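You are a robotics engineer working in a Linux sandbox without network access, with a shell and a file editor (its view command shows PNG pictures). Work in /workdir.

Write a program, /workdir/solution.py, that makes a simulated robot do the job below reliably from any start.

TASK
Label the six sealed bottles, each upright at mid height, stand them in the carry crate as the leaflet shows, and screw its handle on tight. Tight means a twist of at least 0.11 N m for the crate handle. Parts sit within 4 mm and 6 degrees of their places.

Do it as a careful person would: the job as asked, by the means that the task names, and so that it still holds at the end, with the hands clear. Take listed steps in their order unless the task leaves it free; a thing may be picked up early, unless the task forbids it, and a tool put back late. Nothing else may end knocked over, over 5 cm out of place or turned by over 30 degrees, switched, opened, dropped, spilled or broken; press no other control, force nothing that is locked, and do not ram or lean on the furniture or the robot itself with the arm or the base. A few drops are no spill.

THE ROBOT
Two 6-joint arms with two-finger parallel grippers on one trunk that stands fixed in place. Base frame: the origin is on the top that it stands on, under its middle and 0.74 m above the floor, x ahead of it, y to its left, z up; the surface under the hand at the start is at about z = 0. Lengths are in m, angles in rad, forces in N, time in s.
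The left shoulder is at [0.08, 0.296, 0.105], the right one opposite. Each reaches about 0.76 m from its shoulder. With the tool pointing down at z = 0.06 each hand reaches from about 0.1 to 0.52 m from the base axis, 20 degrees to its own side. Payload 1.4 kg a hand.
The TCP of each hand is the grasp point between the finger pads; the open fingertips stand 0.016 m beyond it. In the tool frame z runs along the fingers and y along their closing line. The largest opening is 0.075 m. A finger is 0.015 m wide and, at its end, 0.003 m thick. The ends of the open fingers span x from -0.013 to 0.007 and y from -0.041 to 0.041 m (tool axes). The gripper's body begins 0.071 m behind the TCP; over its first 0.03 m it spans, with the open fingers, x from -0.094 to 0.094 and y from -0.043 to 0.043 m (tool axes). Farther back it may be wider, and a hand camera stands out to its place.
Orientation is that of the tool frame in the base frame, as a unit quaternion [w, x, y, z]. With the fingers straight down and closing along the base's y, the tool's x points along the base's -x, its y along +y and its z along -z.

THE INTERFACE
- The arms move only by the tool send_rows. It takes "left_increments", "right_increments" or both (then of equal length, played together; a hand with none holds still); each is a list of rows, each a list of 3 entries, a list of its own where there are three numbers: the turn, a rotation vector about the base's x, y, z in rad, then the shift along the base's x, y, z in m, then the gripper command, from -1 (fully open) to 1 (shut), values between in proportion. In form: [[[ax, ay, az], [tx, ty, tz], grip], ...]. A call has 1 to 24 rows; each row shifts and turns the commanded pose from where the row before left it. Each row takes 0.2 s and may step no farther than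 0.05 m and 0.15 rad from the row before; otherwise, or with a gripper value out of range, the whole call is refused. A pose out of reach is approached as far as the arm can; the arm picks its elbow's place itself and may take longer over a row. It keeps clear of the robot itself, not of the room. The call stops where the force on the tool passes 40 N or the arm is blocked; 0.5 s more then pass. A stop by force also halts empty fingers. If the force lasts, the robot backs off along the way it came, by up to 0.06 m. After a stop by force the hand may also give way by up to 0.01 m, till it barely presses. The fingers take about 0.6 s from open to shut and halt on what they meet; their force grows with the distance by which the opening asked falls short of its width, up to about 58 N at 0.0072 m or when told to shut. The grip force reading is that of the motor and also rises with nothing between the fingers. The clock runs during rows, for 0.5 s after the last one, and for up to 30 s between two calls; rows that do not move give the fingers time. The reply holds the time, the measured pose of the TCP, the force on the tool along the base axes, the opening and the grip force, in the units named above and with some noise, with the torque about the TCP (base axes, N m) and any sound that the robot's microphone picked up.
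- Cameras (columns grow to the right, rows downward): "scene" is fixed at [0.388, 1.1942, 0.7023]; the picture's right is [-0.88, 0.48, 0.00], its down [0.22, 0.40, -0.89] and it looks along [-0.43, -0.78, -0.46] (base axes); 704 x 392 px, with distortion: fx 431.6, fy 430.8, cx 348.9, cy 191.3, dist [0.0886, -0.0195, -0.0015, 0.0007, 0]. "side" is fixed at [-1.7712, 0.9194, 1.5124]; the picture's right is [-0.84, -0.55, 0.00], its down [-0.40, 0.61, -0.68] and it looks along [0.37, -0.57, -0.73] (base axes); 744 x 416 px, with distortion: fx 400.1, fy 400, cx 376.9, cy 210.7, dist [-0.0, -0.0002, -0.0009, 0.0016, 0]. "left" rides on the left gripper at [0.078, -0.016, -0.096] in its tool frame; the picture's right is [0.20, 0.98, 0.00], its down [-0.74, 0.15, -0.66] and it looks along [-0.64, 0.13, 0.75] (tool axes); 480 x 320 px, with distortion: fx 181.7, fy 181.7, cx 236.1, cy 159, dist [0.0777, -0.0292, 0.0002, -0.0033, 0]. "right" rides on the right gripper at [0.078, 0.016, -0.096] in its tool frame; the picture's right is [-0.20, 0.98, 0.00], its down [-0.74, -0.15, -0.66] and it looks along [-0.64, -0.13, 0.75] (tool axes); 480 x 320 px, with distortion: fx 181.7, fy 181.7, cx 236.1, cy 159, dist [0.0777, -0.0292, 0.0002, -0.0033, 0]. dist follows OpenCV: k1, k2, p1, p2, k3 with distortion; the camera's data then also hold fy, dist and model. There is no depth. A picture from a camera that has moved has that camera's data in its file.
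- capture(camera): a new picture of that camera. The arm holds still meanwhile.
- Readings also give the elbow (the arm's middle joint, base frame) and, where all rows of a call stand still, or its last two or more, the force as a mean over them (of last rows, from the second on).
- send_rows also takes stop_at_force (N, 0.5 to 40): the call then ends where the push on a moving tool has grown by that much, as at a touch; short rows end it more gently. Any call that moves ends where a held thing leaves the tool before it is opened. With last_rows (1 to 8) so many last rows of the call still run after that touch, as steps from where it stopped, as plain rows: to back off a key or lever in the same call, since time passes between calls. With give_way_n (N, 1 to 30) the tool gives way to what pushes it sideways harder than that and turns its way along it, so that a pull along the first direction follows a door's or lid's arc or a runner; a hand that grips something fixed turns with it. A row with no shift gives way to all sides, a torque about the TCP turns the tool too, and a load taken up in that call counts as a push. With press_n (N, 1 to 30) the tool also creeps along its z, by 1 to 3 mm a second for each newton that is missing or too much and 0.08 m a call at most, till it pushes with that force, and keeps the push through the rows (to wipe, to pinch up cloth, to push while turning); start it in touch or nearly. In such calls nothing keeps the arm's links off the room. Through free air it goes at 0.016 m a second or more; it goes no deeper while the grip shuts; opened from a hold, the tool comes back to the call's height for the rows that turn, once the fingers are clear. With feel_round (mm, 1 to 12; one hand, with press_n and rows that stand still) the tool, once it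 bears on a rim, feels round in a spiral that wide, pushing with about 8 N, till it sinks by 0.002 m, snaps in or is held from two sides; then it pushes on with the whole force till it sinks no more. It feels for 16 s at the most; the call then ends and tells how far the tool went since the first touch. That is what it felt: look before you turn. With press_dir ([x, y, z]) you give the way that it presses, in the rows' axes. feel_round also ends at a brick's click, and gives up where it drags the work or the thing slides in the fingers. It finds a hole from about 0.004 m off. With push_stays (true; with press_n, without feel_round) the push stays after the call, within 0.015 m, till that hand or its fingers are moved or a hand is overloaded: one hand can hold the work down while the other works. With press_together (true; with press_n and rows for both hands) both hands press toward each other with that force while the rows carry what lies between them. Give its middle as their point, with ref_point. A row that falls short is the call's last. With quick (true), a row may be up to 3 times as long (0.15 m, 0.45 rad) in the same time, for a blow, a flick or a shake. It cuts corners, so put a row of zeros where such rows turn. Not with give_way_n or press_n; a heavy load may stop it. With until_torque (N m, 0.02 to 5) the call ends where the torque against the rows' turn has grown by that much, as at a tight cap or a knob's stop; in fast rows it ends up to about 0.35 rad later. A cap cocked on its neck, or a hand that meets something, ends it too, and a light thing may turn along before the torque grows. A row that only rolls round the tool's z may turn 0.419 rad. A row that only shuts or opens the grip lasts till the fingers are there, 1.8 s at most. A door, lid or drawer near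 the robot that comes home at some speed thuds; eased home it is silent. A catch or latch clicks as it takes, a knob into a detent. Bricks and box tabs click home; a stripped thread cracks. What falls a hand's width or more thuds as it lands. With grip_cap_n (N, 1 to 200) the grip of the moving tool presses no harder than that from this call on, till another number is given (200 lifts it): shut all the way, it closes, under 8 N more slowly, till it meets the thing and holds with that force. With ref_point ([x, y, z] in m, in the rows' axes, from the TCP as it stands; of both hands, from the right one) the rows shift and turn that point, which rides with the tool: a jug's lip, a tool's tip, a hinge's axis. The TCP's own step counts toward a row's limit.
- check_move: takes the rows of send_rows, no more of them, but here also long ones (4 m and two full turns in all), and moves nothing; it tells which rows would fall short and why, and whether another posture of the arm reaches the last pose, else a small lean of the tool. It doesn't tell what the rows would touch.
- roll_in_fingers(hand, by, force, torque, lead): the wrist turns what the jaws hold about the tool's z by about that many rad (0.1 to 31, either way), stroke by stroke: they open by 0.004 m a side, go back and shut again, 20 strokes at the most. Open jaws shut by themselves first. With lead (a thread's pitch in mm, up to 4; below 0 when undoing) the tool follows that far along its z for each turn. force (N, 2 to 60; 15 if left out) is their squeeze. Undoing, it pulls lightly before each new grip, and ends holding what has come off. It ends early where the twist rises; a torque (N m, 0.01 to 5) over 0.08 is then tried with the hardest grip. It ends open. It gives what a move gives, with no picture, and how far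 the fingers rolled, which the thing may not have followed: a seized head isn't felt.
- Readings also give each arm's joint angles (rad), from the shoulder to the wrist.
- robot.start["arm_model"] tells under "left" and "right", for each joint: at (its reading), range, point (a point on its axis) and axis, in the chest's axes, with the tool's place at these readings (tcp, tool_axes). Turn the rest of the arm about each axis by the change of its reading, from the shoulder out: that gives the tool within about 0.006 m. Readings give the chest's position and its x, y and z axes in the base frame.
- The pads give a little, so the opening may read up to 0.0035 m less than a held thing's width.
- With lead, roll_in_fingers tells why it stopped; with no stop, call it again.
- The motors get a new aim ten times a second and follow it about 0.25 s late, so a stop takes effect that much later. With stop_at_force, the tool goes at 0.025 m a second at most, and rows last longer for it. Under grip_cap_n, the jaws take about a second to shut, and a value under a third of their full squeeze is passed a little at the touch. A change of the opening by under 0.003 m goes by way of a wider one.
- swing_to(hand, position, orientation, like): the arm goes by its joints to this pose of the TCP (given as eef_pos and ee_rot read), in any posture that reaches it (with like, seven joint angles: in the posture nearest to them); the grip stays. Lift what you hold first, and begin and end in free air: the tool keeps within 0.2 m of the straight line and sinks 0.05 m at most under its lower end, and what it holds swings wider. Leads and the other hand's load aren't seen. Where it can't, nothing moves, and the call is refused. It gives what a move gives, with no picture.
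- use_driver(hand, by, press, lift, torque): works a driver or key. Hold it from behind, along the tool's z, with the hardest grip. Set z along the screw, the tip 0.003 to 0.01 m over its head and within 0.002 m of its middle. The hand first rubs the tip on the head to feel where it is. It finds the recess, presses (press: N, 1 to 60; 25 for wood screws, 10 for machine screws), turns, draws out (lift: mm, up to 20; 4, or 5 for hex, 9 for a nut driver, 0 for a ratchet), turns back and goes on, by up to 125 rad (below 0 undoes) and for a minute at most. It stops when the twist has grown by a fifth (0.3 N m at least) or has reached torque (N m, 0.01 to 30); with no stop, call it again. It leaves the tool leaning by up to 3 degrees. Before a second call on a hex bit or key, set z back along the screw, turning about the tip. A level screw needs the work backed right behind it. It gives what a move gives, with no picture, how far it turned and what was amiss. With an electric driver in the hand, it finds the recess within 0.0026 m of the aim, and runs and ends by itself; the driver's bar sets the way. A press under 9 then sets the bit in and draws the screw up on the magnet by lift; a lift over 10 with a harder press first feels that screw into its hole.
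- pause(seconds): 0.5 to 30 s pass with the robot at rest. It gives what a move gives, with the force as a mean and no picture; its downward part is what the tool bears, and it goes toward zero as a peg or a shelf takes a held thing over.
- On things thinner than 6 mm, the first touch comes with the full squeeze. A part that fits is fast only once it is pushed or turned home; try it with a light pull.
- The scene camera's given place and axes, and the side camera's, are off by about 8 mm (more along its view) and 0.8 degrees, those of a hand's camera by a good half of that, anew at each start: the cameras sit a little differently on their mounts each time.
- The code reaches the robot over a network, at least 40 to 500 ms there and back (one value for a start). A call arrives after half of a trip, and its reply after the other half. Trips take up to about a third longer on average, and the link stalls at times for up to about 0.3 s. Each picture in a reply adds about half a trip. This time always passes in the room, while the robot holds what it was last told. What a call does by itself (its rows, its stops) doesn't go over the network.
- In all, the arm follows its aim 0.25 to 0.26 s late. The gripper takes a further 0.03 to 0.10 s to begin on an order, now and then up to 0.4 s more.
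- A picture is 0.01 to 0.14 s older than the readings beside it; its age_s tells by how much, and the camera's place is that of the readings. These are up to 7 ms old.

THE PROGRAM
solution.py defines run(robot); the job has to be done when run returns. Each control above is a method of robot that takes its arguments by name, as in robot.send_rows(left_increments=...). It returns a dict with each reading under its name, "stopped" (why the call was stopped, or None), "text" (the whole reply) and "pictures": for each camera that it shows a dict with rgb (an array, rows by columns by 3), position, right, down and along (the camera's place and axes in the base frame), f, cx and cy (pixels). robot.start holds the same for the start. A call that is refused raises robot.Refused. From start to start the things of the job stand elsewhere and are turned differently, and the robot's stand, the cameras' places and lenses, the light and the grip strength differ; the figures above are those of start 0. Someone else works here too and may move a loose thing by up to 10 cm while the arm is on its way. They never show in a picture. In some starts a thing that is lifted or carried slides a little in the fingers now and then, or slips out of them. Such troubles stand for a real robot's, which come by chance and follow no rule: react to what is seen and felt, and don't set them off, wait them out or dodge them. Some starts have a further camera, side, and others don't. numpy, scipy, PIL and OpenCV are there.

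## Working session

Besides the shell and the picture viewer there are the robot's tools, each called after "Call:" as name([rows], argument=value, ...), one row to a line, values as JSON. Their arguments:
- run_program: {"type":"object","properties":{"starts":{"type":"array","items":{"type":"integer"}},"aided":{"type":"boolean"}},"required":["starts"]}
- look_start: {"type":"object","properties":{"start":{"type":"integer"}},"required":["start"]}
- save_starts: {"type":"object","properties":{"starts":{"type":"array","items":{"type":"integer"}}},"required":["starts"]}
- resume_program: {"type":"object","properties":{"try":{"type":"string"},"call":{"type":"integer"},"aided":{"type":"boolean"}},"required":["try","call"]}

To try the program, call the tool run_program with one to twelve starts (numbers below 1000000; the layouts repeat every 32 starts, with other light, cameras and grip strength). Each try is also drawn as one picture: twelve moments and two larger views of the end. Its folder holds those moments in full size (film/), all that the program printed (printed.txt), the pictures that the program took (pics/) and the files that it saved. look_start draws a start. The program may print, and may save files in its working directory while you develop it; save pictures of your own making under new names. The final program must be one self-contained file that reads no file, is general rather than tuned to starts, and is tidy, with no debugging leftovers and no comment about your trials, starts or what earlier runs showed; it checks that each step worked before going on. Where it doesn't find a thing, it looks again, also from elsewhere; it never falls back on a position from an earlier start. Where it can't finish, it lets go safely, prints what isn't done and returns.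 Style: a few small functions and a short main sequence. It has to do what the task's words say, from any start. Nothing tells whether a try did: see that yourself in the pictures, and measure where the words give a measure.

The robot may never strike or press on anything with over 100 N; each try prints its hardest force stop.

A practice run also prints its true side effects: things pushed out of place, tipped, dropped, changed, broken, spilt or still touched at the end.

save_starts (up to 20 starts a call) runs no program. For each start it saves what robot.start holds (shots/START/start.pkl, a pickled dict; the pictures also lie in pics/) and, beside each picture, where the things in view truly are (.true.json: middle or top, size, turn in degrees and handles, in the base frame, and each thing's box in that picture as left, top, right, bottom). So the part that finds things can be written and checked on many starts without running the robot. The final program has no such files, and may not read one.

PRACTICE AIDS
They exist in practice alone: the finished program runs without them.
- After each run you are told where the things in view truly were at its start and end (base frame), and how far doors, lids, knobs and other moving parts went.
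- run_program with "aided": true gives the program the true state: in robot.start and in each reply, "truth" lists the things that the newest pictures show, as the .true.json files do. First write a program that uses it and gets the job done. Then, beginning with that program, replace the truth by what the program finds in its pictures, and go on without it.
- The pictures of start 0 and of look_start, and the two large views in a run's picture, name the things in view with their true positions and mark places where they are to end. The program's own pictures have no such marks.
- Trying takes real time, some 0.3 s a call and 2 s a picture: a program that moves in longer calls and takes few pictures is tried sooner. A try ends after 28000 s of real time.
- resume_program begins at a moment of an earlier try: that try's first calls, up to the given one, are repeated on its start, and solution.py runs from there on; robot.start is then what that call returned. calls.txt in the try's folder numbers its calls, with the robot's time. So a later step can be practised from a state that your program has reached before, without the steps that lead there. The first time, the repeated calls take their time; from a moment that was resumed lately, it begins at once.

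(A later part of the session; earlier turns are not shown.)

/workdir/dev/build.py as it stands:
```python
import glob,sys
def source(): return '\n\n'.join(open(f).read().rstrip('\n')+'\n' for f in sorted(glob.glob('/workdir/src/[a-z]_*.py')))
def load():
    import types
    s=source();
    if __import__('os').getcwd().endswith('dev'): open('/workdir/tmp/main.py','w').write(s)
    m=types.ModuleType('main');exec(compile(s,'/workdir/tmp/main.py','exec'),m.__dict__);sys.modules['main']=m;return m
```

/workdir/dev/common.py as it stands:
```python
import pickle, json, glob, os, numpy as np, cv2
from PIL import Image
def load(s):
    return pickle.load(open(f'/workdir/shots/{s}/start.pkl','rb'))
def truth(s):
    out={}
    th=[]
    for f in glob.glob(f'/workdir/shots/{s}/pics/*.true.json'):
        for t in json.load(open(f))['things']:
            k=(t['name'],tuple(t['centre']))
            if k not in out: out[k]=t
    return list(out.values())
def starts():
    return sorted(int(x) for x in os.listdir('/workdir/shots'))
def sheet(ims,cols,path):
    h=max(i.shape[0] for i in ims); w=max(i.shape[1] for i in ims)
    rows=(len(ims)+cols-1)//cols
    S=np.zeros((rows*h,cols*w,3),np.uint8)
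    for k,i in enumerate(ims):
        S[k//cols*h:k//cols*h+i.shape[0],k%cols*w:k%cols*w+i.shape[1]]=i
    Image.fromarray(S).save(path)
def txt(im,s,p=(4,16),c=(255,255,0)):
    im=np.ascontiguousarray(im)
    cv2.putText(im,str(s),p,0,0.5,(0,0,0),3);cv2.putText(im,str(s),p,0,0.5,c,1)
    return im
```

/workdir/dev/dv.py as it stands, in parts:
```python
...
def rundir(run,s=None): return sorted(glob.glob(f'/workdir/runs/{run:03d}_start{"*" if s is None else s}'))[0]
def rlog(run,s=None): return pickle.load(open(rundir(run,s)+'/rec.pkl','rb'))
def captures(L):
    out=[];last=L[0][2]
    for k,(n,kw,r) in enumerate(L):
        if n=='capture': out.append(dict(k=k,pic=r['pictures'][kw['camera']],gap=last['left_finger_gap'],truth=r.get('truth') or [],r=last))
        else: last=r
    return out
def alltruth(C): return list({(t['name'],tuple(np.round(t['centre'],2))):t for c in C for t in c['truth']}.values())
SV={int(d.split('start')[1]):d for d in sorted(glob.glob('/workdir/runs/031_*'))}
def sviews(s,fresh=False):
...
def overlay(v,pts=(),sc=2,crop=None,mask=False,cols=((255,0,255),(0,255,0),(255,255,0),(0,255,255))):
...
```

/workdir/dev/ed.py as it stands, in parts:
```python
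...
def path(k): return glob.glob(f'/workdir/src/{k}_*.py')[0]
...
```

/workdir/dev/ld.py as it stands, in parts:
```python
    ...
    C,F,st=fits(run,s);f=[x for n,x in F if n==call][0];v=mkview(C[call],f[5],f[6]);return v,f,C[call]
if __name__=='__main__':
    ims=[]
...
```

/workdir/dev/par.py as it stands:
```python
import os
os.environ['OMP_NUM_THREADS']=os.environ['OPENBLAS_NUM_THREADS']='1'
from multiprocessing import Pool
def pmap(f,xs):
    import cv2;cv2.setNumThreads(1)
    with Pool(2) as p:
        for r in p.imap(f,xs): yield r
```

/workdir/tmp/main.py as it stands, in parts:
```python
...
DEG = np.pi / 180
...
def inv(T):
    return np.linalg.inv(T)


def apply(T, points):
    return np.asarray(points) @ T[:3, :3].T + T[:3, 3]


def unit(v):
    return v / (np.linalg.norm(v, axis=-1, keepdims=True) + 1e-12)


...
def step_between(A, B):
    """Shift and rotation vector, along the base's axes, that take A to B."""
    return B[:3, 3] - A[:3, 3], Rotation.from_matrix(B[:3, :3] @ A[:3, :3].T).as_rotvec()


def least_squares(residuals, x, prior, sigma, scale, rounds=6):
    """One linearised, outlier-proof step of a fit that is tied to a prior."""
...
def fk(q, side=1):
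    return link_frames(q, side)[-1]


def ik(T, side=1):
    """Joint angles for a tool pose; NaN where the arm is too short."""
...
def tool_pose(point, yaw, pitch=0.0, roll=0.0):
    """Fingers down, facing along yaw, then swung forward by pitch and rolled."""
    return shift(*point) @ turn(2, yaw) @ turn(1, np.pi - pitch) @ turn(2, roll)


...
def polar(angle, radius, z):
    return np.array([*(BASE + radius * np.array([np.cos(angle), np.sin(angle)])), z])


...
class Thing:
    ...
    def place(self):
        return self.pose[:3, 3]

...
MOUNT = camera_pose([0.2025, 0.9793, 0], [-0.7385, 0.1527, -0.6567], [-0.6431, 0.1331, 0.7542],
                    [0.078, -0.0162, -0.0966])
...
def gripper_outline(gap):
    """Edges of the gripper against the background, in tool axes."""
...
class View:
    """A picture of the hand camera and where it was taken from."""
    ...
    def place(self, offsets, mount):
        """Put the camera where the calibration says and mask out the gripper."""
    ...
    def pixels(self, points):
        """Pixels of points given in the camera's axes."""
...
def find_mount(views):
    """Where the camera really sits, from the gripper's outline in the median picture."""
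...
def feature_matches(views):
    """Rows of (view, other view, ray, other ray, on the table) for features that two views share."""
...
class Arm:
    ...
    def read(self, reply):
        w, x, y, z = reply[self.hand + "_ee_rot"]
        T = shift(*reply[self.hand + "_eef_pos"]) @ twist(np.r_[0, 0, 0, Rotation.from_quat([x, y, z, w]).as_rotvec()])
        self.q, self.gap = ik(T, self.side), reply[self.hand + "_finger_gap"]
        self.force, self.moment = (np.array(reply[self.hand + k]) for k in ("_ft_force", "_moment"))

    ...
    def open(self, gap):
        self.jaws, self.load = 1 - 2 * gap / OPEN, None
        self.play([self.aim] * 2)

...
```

View /workdir/tmp/a.png

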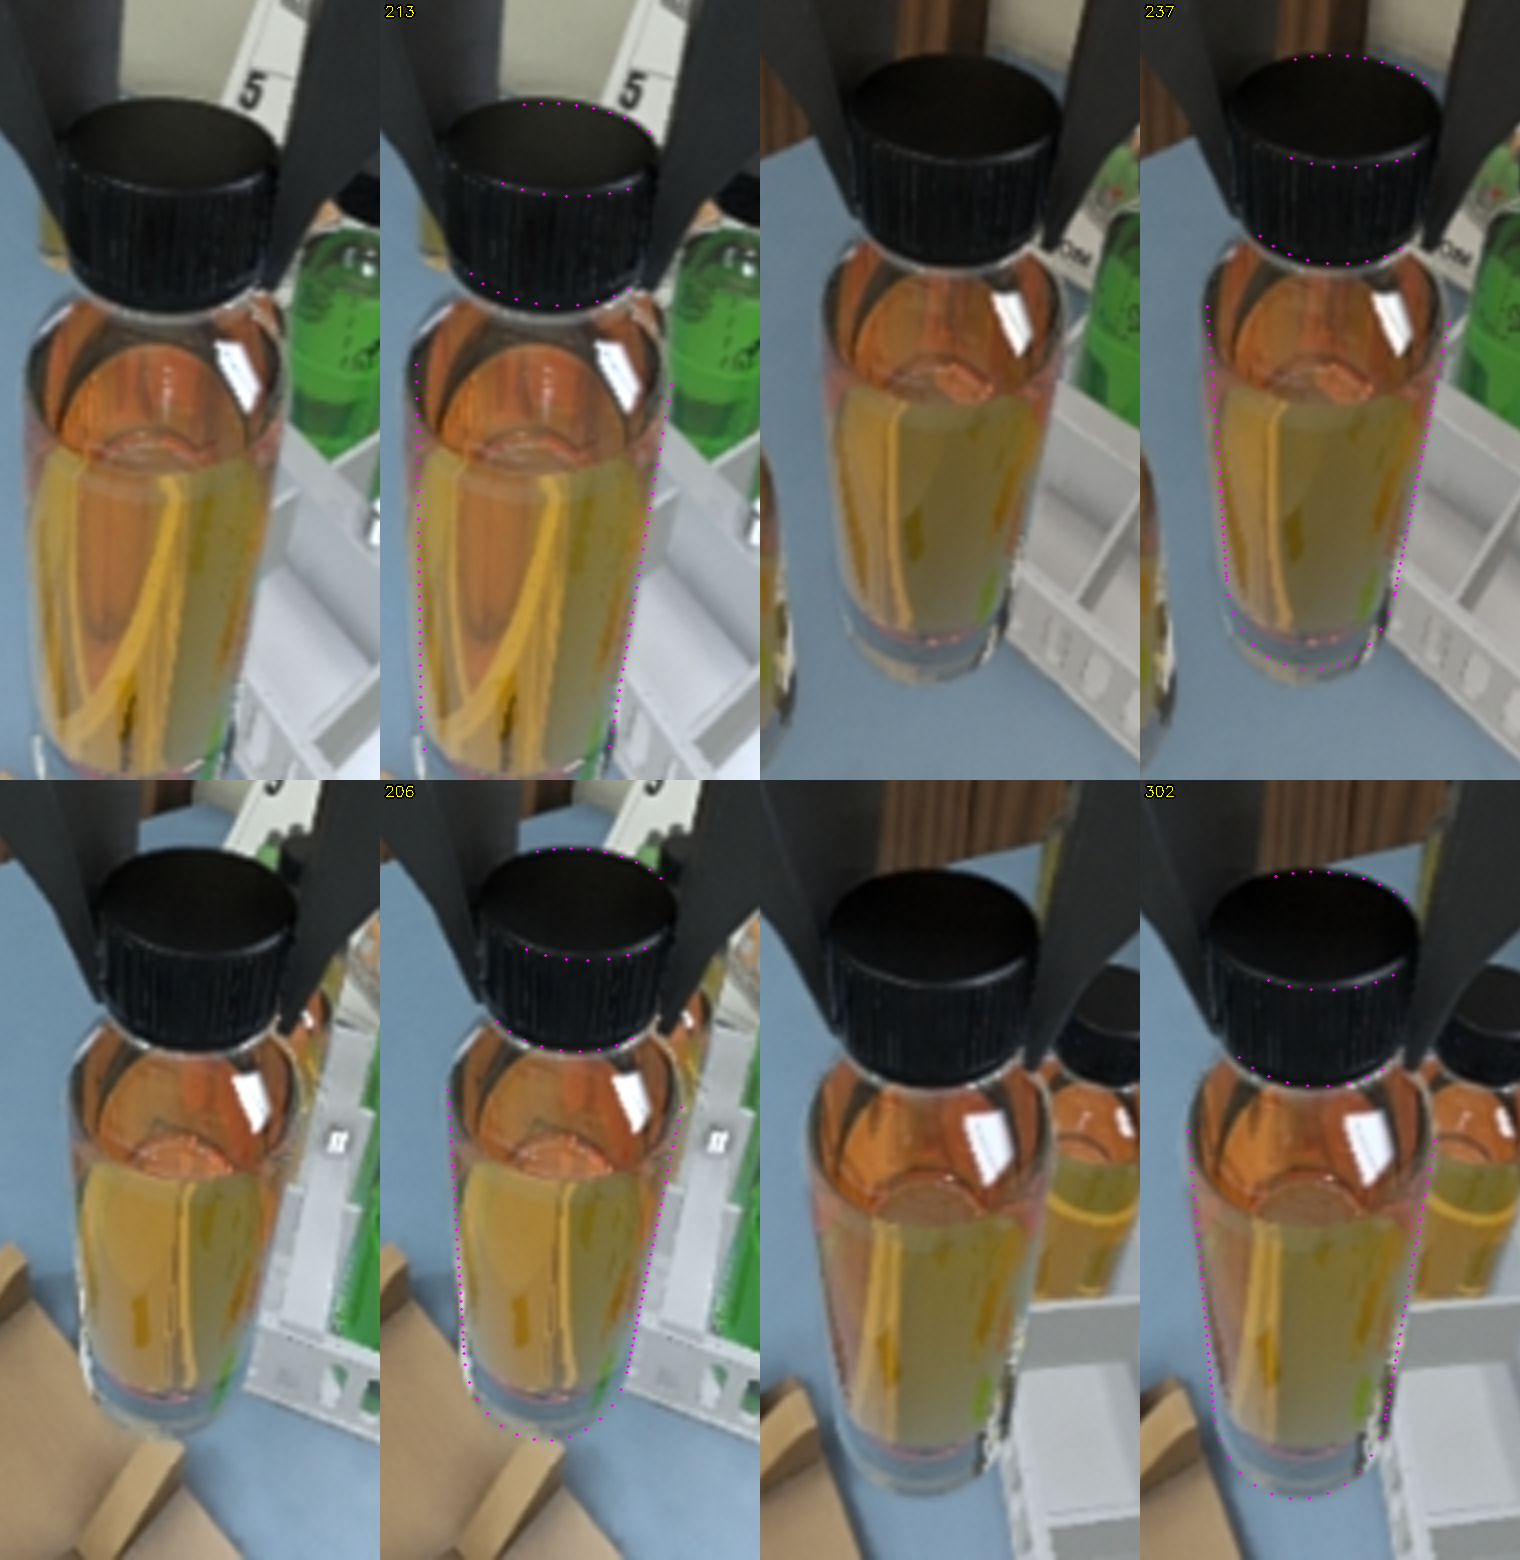

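```bash
cd /workdir/dev; cat > mo.py <<'EOF'
from dv import *
import sys
ims=[]
for s in sys.argv[2:]:
    C=captures(rlog(int(sys.argv[1]),s))[:19];V=[View(c['pic'],c['gap']) for c in C];m=find_mount(V)
    print(s,1000*(m-MOUNT)[:3,3],step_between(MOUNT,m)[1]/DEG,C[0]['gap'],V[0].focal,V[0].centre)
    v=V[0];v.rgb=np.median([w.rgb for w in V],0).astype(np.uint8)
    ims.append(overlay(v,[v.pixels(apply(inv(m),gripper_outline(v.gap)[:,:3]))],2.4,crop=(80,0,400,210)))
sheet(ims,2,'/workdir/tmp/a.png')
EOF
python mo.py 36 200006 100007 200005 100003; grep "views 19" ../runs/036_start200006/log.txt | head -24 | cut -c1-150 | tail -14
```

```text
200006 [-9.31 -1.28  7.62] [ 0.39 -0.25 -0.35] 0.0751 [181.7 181.7] [236.1 159. ]
100007 [ 5.19 -0.77 -4.67] [ 0.02 -0.12 -0.29] 0.0749 [181.7 181.7] [236.1 159. ]
200005 [ 4.58 -2.82  5.67] [ 0.32 -0.03 -0.24] 0.0748 [181.7 181.7] [236.1 159. ]
100003 [ 1.75  0.19 -1.32] [-0.01  0.1  -0.17] 0.0751 [181.7 181.7] [236.1 159. ]
   42 fit bottle views 19 move [ 4.2  2.  -0.9] rot [-0.3 -0.2 -0. ] hits 0.29 err [ 8.2 -8. ] z 79.0 tilt 0 yaw 0.0/122.0
   42 fit bottle views 19 move [-0.5 -0.8 -1.5] rot [ 0.1 -0.1  0. ] hits 0.27 err [ 8.5 -4.8] z 79.0 tilt 0 yaw -0.0/-3.0
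   42 fit bottle views 19 move [14.3  4.2 -6.6] rot [ 0.1  0.1 -0. ] hits 0.50 err [ 5.3 -4.8] z 79.0 tilt 0 yaw 0.0/-88.0
   42 fit bottle views 19 move [13.3 11.9 -5.3] rot [ 0.1  0.  -0. ] hits 0.43 err [ -2.7 -14.1] z 79.0 tilt 0 yaw 0.0/40.0
   42 fit bottle views 19 move [ 0.1 -1.6 -1.2] rot [-0.1 -0.3 -0. ] hits 0.25 err [13.1 -2.6] z 79.0 tilt 0 yaw 0.0/56.0
   119 fit crate views 19 move [-2.7 -1.9 -2.8] rot [-0.1  0.3  0.1] hits 0.45 err [ 7.7 -1.2] z 31.0 tilt 0 yaw 111.6/111.0
   119 fit crate views 19 move [ 4.1 -1.8 -2.6] rot [-0.2  0.3  1.4] hits 0.44 err [ 7.1 -0.8] z 31.0 tilt 0 yaw 111.4/111.0
   119 fit crate views 19 move [ 3.7 -1.1 -2.8] rot [-0.7  0.2  0.8] hits 0.30 err [-13.3  51.9] z 31.0 tilt 0 yaw 110.8/111.0
   119 fit cradle views 19 move [-2.2  0.3 -2.6] rot [0.2 0.1 0. ] hits 0.35 err [ 9.2 -0.2] z 18.0 tilt 0 yaw -89.5/-90.0
   119 fit cradle views 19 move [ 0.7 -0.  -0.4] rot [0.3 0.2 0.4] hits 0.37 err [7.7 1. ] z 18.0 tilt 0 yaw -89.6/-90.0
   119 fit cradle views 19 move [ 2.3 -0.6 -0.5] rot [-0.  -0.1  0.5] hits 0.19 err [ 5.3 36.4] z 18.0 tilt 0 yaw 90.5/-90.0
   119 fit label views 19 move [ 1.4 -1.7 -3.3] rot [-0.5  0.   1.4] hits 0.35 
   119 fit label views 19 move [ 4.7 -5.6 -4.6] rot [-0.3  0.1  0.3] hits 0.27 
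   119 fit label views 19 move [ 1.5  0.1 -0.5] rot [ 0.  -0.  -0.2] hits 0.18 
```

View /workdir/tmp/a.png

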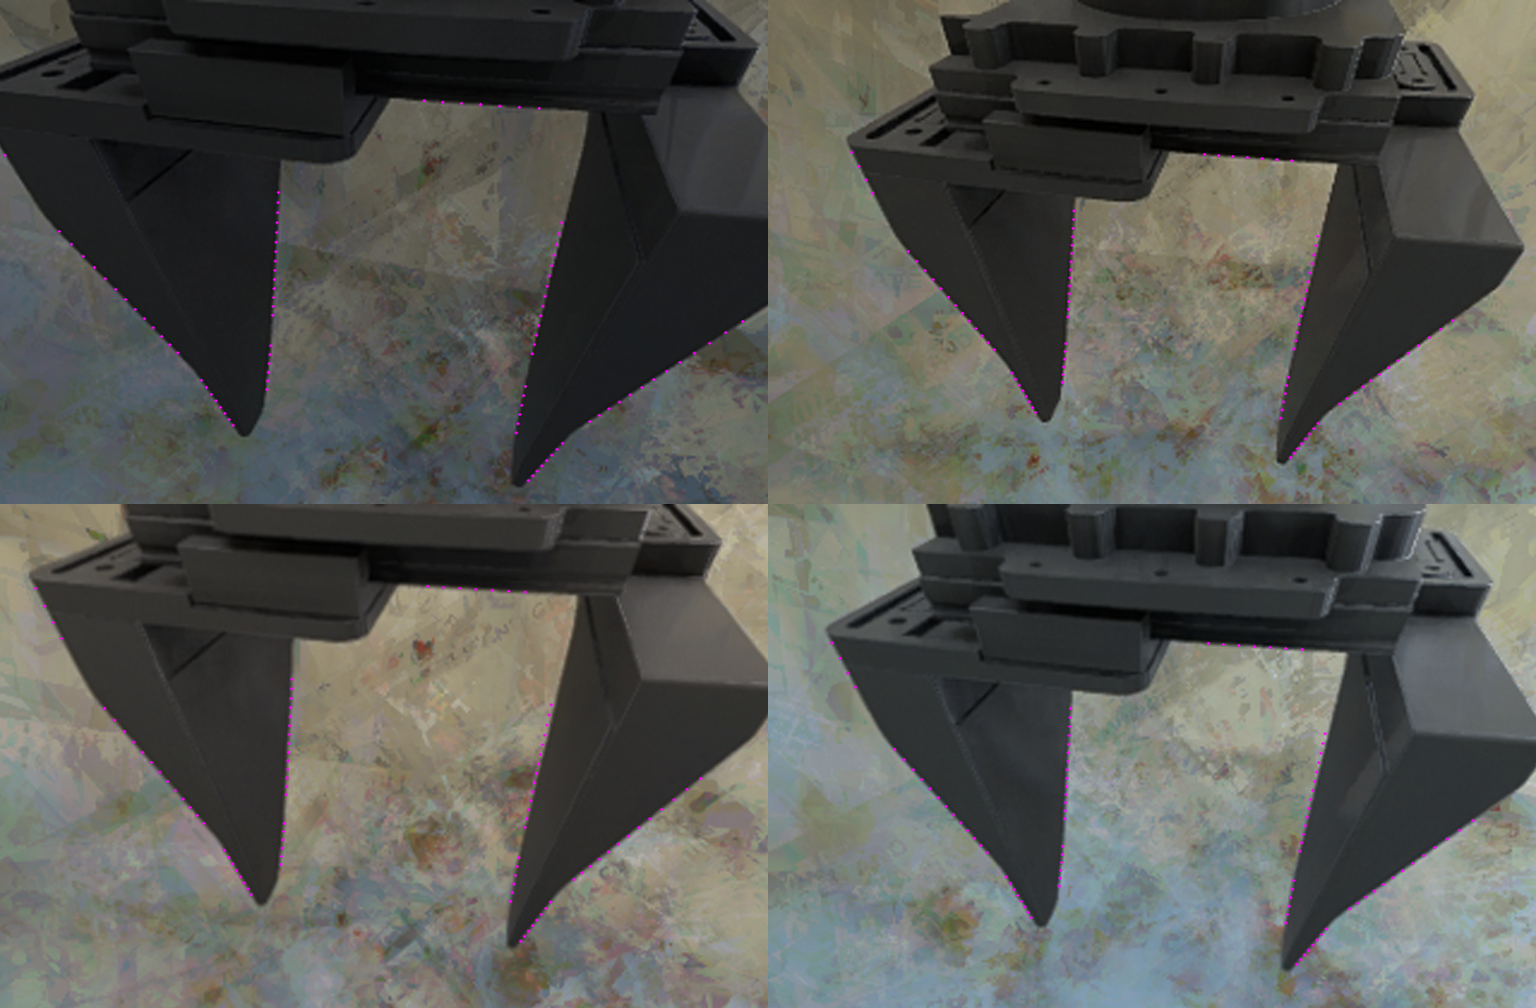

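```bash
cd /workdir/dev; cat truecal.py | head -50; grep -v "views 19\|tint" ../runs/036_start200006/log.txt | head -24 | cut -c1-150
```

```text
from par import *
from dv import *
CAPS=Shape([cylinder(16.7,(137,157))])
def one(s):
    V,T,off,mount=sviews(s);rows=feature_matches(V);q=np.array([v.q for v in V]);first,second=rows[:,:2].T.astype(int)
    lb=named(T,'sticky label');items=[(CRATE,tpose(named(T,'carry crate')[0]))]
    if len(lb)==6: R=on_table(*np.mean([t['centre'][:2] for t in lb],0),lb[0]['yaw']*DEG);items+=[(RACK,R)]+[(LABEL,R@S) for S in SLOTS]
    items+=[(CRADLE,tpose(t)) for t in named(T,'bottle cradle')]+[(HANDLE,tpose(t)@shift(z=.01)) for t in named(T,'crate handle')]+[(CAPS,tpose(t)) for t in named(T,'sealed bottle') if t['tilt']<5]
    own=np.array([ik(v.tool)-v.q-off for v in V]);best=None
    for init in(off,np.r_[0,0,0,off[1:4].sum(),off[4:]]):
        x=np.r_[init,own.ravel()]
        for span in(14,12,10,8,6,5,4,3,2,1.5):
            for v,o in zip(V,x[6:].reshape(-1,6)): v.place(x[:6]+o,mount)
            F=[]
            for v in V:
                E=np.vstack([vis_edges(v,sh,P) for sh,P in items])[::2]
                if len(E)==0: F.append((np.zeros((0,3)),np.zeros((0,2)),np.zeros((0,2))));continue
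                at,n,ok=v.match(E,span);F.append((E[ok,:3],at[ok],n[ok]))
            def misses(x):
                T=fk(q+x[:6]+x[6:].reshape(-1,6))@mount
                a=np.einsum("nij,nj->ni",T[first,:3,:3],rows[:,2:5]);b=np.einsum("nij,nj->ni",T[second,:3,:3],rows[:,5:8]);base=T[second,:3,3]-T[first,:3,3];ta,tb=np.cross(base,a),np.cross(base,b)
                return np.concatenate([180*(a*tb).sum(1)/np.sqrt((ta**2+tb**2).sum(1)+1e-12)*max(1,span*.4)]+[((v.pixels(apply(inv(t),P))-at)*n).sum(1) for v,t,(P,at,n) in zip(V,T,F)])
            x,r=least_squares(misses,x,0*x,np.r_[[.06]*6,np.full(q.size,.003 if span>5 else .008)],max(.4,span*.2))
        sc=(abs(r[len(rows):])<.8).sum()
        if best is None or sc>best[0]: best=(sc,x,len(r)-len(rows))
    sc,x,n=best;o=x[:6];q0=ik(tool_pose([.35,.25,.12],0,0));d,w=step_between(fk(q0),fk(q0+o))
    return s,sc/n,o,off,d,w,x[6:].reshape(-1,6),q
R=[]
for r in pmap(one,[s for s in SV if s not in(38,40,41)]):
    R.append(r);s,f,o,off,d,w,own,q=r;print(s,'%.2f'%f,(o/DEG).round(1),((off-o)/DEG).round(1),(d*1000).round(),(w/DEG).round(1))
pickle.dump(R,open('../tmp/truecal.pkl','wb'))
O=np.array([r[2] for r in R])/DEG;print(O.mean(0),O.std(0));print(np.corrcoef(O.T));print(np.mean([r[4] for r in R],0)*1000,np.std([r[4] for r in R],0)*1000)
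print(np.mean([r[6] for r in R],0)*1000,np.std([r[6] for r in R],0).mean(0)*1000)
/workdir/runs/036_start200006
[3 t6] survey
   offsets [-0.7 -2.3  2.3 -4.1 -0.8  2.5] mount [-9.3 -1.3  7.6]
[42 t53] pick_up
   44 fit bottle views 1 move [ 1.9  3.2 -1.3] rot [-0.1  0.  -0. ] hits 0.59 err [10.1 -4.8] z 79.0 tilt 0 yaw 0.0/122.0
   46 settle [ 1.  -0.3  0.1] [ 0.1 -0.1  0. ] pitch 15
   48 gap 32.2
[49 t100] put_in_crate
   51 load [ 0.   0.8 -0.7] [-0.2 -0.6  0. ] err [12.8  4.2] z 153.0 tilt 7 yaw 20.9/142.0
   51 fit crate views 1 move [-0.4  1.7  1.5] rot [-0.2  0.1  0.1] hits 0.72 err [10.4  0.7] z 31.0 tilt 0 yaw 111.5/111.0
   55 settle [-1.   0.3  0.2] [-0.1 -0.1  0.1] pitch 22
[60 t128] pick_up
   63 fit bottle views 1 move [ 0.7 -4.6 -2.7] rot [ 0.2 -0.1 -0. ] hits 0.47 err [15.6 -9.8] z 79.0 tilt 0 yaw -0.0/141.0
   65 settle [0.1 0.2 0.4] [-0.1  0.  -0.2] pitch 15
   67 gap 31.8
[68 t148] put_in_crate
   71 load [ 7.8  1.  -0.5] [-0.4  2.2  0. ] err [12.1  4.3] z 150.0 tilt 4 yaw 21.0/162.0
   71 fit crate views 1 move [-0.6  1.3  0.3] rot [-0.2  0.  -0.2] hits 0.67 err [9.8 2.1] z 31.0 tilt 0 yaw 111.2/111.0
   71 PRINT setback: a thing is not where it was
[71 t156] let_go
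[71 t156] stand_down r 0.25 az 64
   74 settle [ 0.8 -0.1 -0.3] [0.  0.1 0. ] pitch 17
   78 fit bottle views 1 move [-1.1  3.1 -1.3] rot [-0.4  0.1 -0. ] hits 0.50 err [13.9  3.8] z 79.0 tilt 0 yaw -28.9/113.0
   78 PRINT setback: a thing is not where it was
```

```bash
cd /workdir/dev; python - <<'EOF'
s=open('dv.py').read()
s=s.replace("SV={int(d.split('start')[1]):d for d in sorted(glob.glob('/workdir/runs/031_*'))}","SV={int(d.split('start')[1]):d for d in sorted(glob.glob('/workdir/runs/031_*')+glob.glob('/workdir/runs/036_*'))}")
open('dv.py','w').write(s)
s=open('truecal.py').read()
s=s.replace("[s for s in SV if s not in(38,40,41)]","[s for s in SV if s>1000]")
open('truecal.py','w').write(s)
EOF
time python truecal.py | head -8
```

```text
100002 0.90 [ 0.1 -0.4 -0.7  1.4  1.   3.4] [ 0.1  0.6 -0.1 -0.3  0.  -0.1] [-3.  0.  6.] [1.  0.1 3.3]
100003 0.90 [-0.5 -0.4 -0.8  0.4 -1.8  1.7] [-1.   0.5  0.6 -0.8 -0.6 -0.6] [ 1. -4.  5.] [-1.9 -0.5  2.2]
100007 0.85 [ 1.5 -1.6 -1.3  0.2  2.2 -2.1] [-0.3 -0.2  2.5 -2.6 -1.  -1.8] [ 4. -0. 12.] [ 1.8 -3.  -3.5]
200004 0.91 [ 0.4  0.2 -0.   0.9  0.9 -0.7] [ 0.4  0.4 -1.1  1.1  0.4  0.2] [-3.  2. -0.] [ 1.   0.9 -1.1]
200005 0.89 [ 0.1 -0.6 -1.2  0.6 -0.2  1.3] [-0.7  0.1  1.6 -1.8 -1.  -1. ] [ 2. -2.  8.] [-0.3 -1.2  1.2]
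200006 0.86 [ 1.5 -2.4 -1.  -0.5  1.1  4.4] [-2.2  0.2  3.3 -3.6 -1.9 -1.9] [ 5. -8. 15.] [ 0.3 -4.1  3. ]
[ 0.49 -0.86 -0.85  0.48  0.53  1.33] [0.72 0.88 0.42 0.59 1.23 2.21]
[[ 1.   -0.81 -0.35 -0.64  0.82 -0.13]
real	2m5.863s
user	4m2.656s
sys	0m3.177s
```

```bash
cd /workdir/dev; cp ../tmp/truecal.pkl ../tmp/truecal_b.pkl; sed -i 's/\[s for s in SV if s>1000\]/[s for s in SV if s<1000]/' truecal.py; time python truecal.py | head -12; cp ../tmp/truecal.pkl ../tmp/truecal_a.pkl
```

```text
0 0.91 [ 1.   0.7 -0.8  1.5  1.8 -0. ] [-0.4  0.3 -0.4  0.6 -0.9 -1.4] [-3.  0.  1.] [ 2.   1.2 -1.1]
34 0.89 [ 0.4 -0.2 -0.6  1.1  1.   3. ] [-0.4  0.7 -0.3 -0.1 -0.6 -1. ] [-2. -1.  4.] [1.  0.2 2.6]
36 0.90 [ 0.7  0.2 -0.2  1.1  0.8 -0.8] [-0.2  1.5 -2.   1.3 -0.2 -1.1] [-4. -0.  1.] [ 0.9  1.  -1.5]
37 0.89 [-0.6 -0.8 -0.4 -0.1 -0.7  0.8] [-0.3 -1.1  2.1 -1.  -1.1 -1.5] [2. 0. 5.] [-0.9 -1.2  1.3]
40 0.91 [-0.2 -0.6 -0.2  0.1 -1.  -0. ] [-0.5  0.6 -0.1 -0.2 -0.4 -0.5] [ 0. -2.  4.] [-1.1 -0.6  0.2]
42 0.89 [-0.2  0.7 -0.6  1.7 -0.9  0.3] [-0.6  0.4 -0.8  0.8 -0.7 -1. ] [-4. -1.  0.] [-0.6  1.9  0.6]
46 0.93 [-0.4  0.1 -0.3  0.9 -0.1  1.9] [-0.1  2.1 -2.1  1.2 -0.6 -0.9] [-2.  1.  2.] [0.  0.7 2.3]
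51 0.90 [-0.   0.1 -0.4  1.2 -0.4 -1. ] [-0.3  1.2 -1.3  0.7 -0.7 -0.8] [-4.  0.  2.] [-0.3  1.  -1. ]
55 0.91 [-0.5  1.1 -1.1  2.3 -0.8 -2.3] [ 0.   0.6 -1.   0.9 -0.6 -0.7] [-5.  2.  1.] [-0.5  2.3 -1.8]
62 0.91 [ 0.   0.4  0.   1.3 -0.7  1.6] [-0.8  1.2 -2.   1.7 -0.4 -0.3] [-6. -2. -1.] [-0.4  1.8  1.6]
63 0.91 [ 0.9  0.8 -0.2  2.2  3.6  2.5] [ 1.   1.3 -2.5  2.   0.2 -0.5] [-7.  5. -2.] [4.  2.1 1.6]
72 0.90 [-0.1 -0.6 -0.4  0.4 -0.9  0.2] [-0.7  0.6  0.3 -0.7 -0.8 -1. ] [-0. -2.  5.] [-1.  -0.5  0.3]
real	2m30.931s
user	4m46.792s
sys	0m7.742s
```

```bash
cd /workdir/dev; cat > pri.py <<'EOF'
from par import *
from dv import *
R=pickle.load(open('../tmp/truecal_a.pkl','rb'))+pickle.load(open('../tmp/truecal_b.pkl','rb'))
def prep(r):
    s=r[0];C=captures(pickle.load(open(SV[s]+'/rec.pkl','rb')))[:19];V=[View(c['pic'],c['gap']) for c in C];m=find_mount(V)
    for v in V: v.place(np.zeros(6),m)
    return s,feature_matches(V),np.array([v.q for v in V]),m,r[2]
f='../tmp/pri.pkl'
if not os.path.exists(f): pickle.dump(list(pmap(prep,R)),open(f,'wb'))
D=pickle.load(open(f,'rb'))
def cal(rows,q,mount,mean,sig,own=(.002,.008),w=1.):
    first,second=rows[:,:2].T.astype(int);table=rows[:,8]>0
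    def misses(x):
        T=fk(q+x[:6]+x[6:].reshape(-1,6))@mount
        a=np.einsum("nij,nj->ni",T[first,:3,:3],rows[:,2:5]);b=np.einsum("nij,nj->ni",T[second,:3,:3],rows[:,5:8]);base=T[second,:3,3]-T[first,:3,3];ta,tb=np.cross(base,a),np.cross(base,b)
        skew=(a*tb).sum(1)/np.sqrt((ta**2+tb**2).sum(1)+1e-12);landed=unit(a*(T[first,2,3]/np.maximum(-a[:,2],.05))[:,None]-base)
        return 181.7*np.r_[skew,((landed-b)*unit(np.cross(tb,b))).sum(1)[table]]
    p=np.r_[mean,np.zeros(q.size)];x=p.copy()
    for scale in (6,4,2.5,1.5,.8,.5):
        x,_=least_squares(misses,x,p,np.r_[sig,np.full(q.size,own[0] if scale>2 else own[1])],scale)
    return x[:6]
Q=[ik(tool_pose(polar(0,r,z),0,p*DEG)) for r,z,p in((.2,.07,5),(.35,.15,20),(.5,.15,35))]
def score(off,o):
    out=[]
    for q in Q:
        d,w=step_between(fk(q+o),fk(q+off));out+=[1000*d[0],1000*d[2]]
    return out+list(w/DEG)
def job(a):
    d,(mean,sig,own)=a;return score(cal(d[1],d[2],d[3],np.array(mean)*DEG,np.array(sig)*DEG,own),d[4])
if __name__=='__main__':
    print('rows',[(len(d[1]),int(d[1][:,8].sum())) for d in D])
    def rep(n,S): S=np.array(S);print(n,'\n mean',S.mean(0).round(1),'\n std ',S.std(0).round(1),'\n max ',abs(S).max(0).round(1))
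    rep('old',[score(r[3],r[2]) for r in R])
    for cfg in eval(__import__('sys').argv[1]): rep(cfg,list(pmap(job,[(d,cfg) for d in D])))
EOF
time python pri.py "[([0]*6,[1,1,1,1,2,2],(.002,.008)),([0,0,-.5,1,0,0],[.5,1,.3,.7,2,2.5],(.002,.008)),([0,0,-.5,1,0,0],[.5,1,.15,.3,2,2.5],(.002,.004))]"
```

```text
rows [(2652, 172), (3308, 460), (3583, 328), (2709, 237), (3665, 515), (3180, 412), (4126, 568), (3279, 414), (2304, 228), (3598, 449), (3484, 255), (3375, 341), (7498, 769), (7532, 1287), (5473, 594), (6678, 789), (7524, 303), (5382, 395)]
old 
 mean [ 0.8 -1.2  1.4 -2.5  1.3 -3.9  0.   0.4 -0.7] 
 std  [2.3 5.4 1.9 4.6 1.7 4.1 0.2 0.4 0.6] 
 max  [ 5.6 15.   4.5 15.4  3.7 15.6  0.4  1.2  1.8]
([0, 0, 0, 0, 0, 0], [1, 1, 1, 1, 2, 2], (0.002, 0.008)) 
 mean [-0.5 -1.8  0.2 -2.4  0.3 -3.1  0.   0.3 -0.8] 
 std  [4.1 2.1 4.6 2.8 4.3 4.  0.2 0.3 0.7] 
 max  [ 8.5  6.8 11.3  9.9 10.7 13.3  0.5  0.9  2.2]
([0, 0, -0.5, 1, 0, 0], [0.5, 1, 0.3, 0.7, 2, 2.5], (0.002, 0.008)) 
 mean [-0.2 -0.8  0.1 -1.4  0.1 -2.   0.   0.2 -0.8] 
 std  [2.7 2.6 3.5 3.4 3.3 4.2 0.2 0.3 0.7] 
 max  [ 6.5  7.   9.3  9.8  8.9 12.7  0.5  0.7  2.2]
([0, 0, -0.5, 1, 0, 0], [0.5, 1, 0.15, 0.3, 2, 2.5], (0.002, 0.004)) 
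 mean [-0.  -1.1  0.5 -1.9  0.5 -2.7 -0.   0.3 -0.5] 
 std  [2.2 2.1 2.8 2.5 2.6 2.9 0.2 0.3 0.5] 
 max  [ 5.7  6.   8.2  8.6  7.8 11.4  0.5  0.7  1.1]
real	1m37.919s
user	3m7.472s
sys	0m4.767s
```

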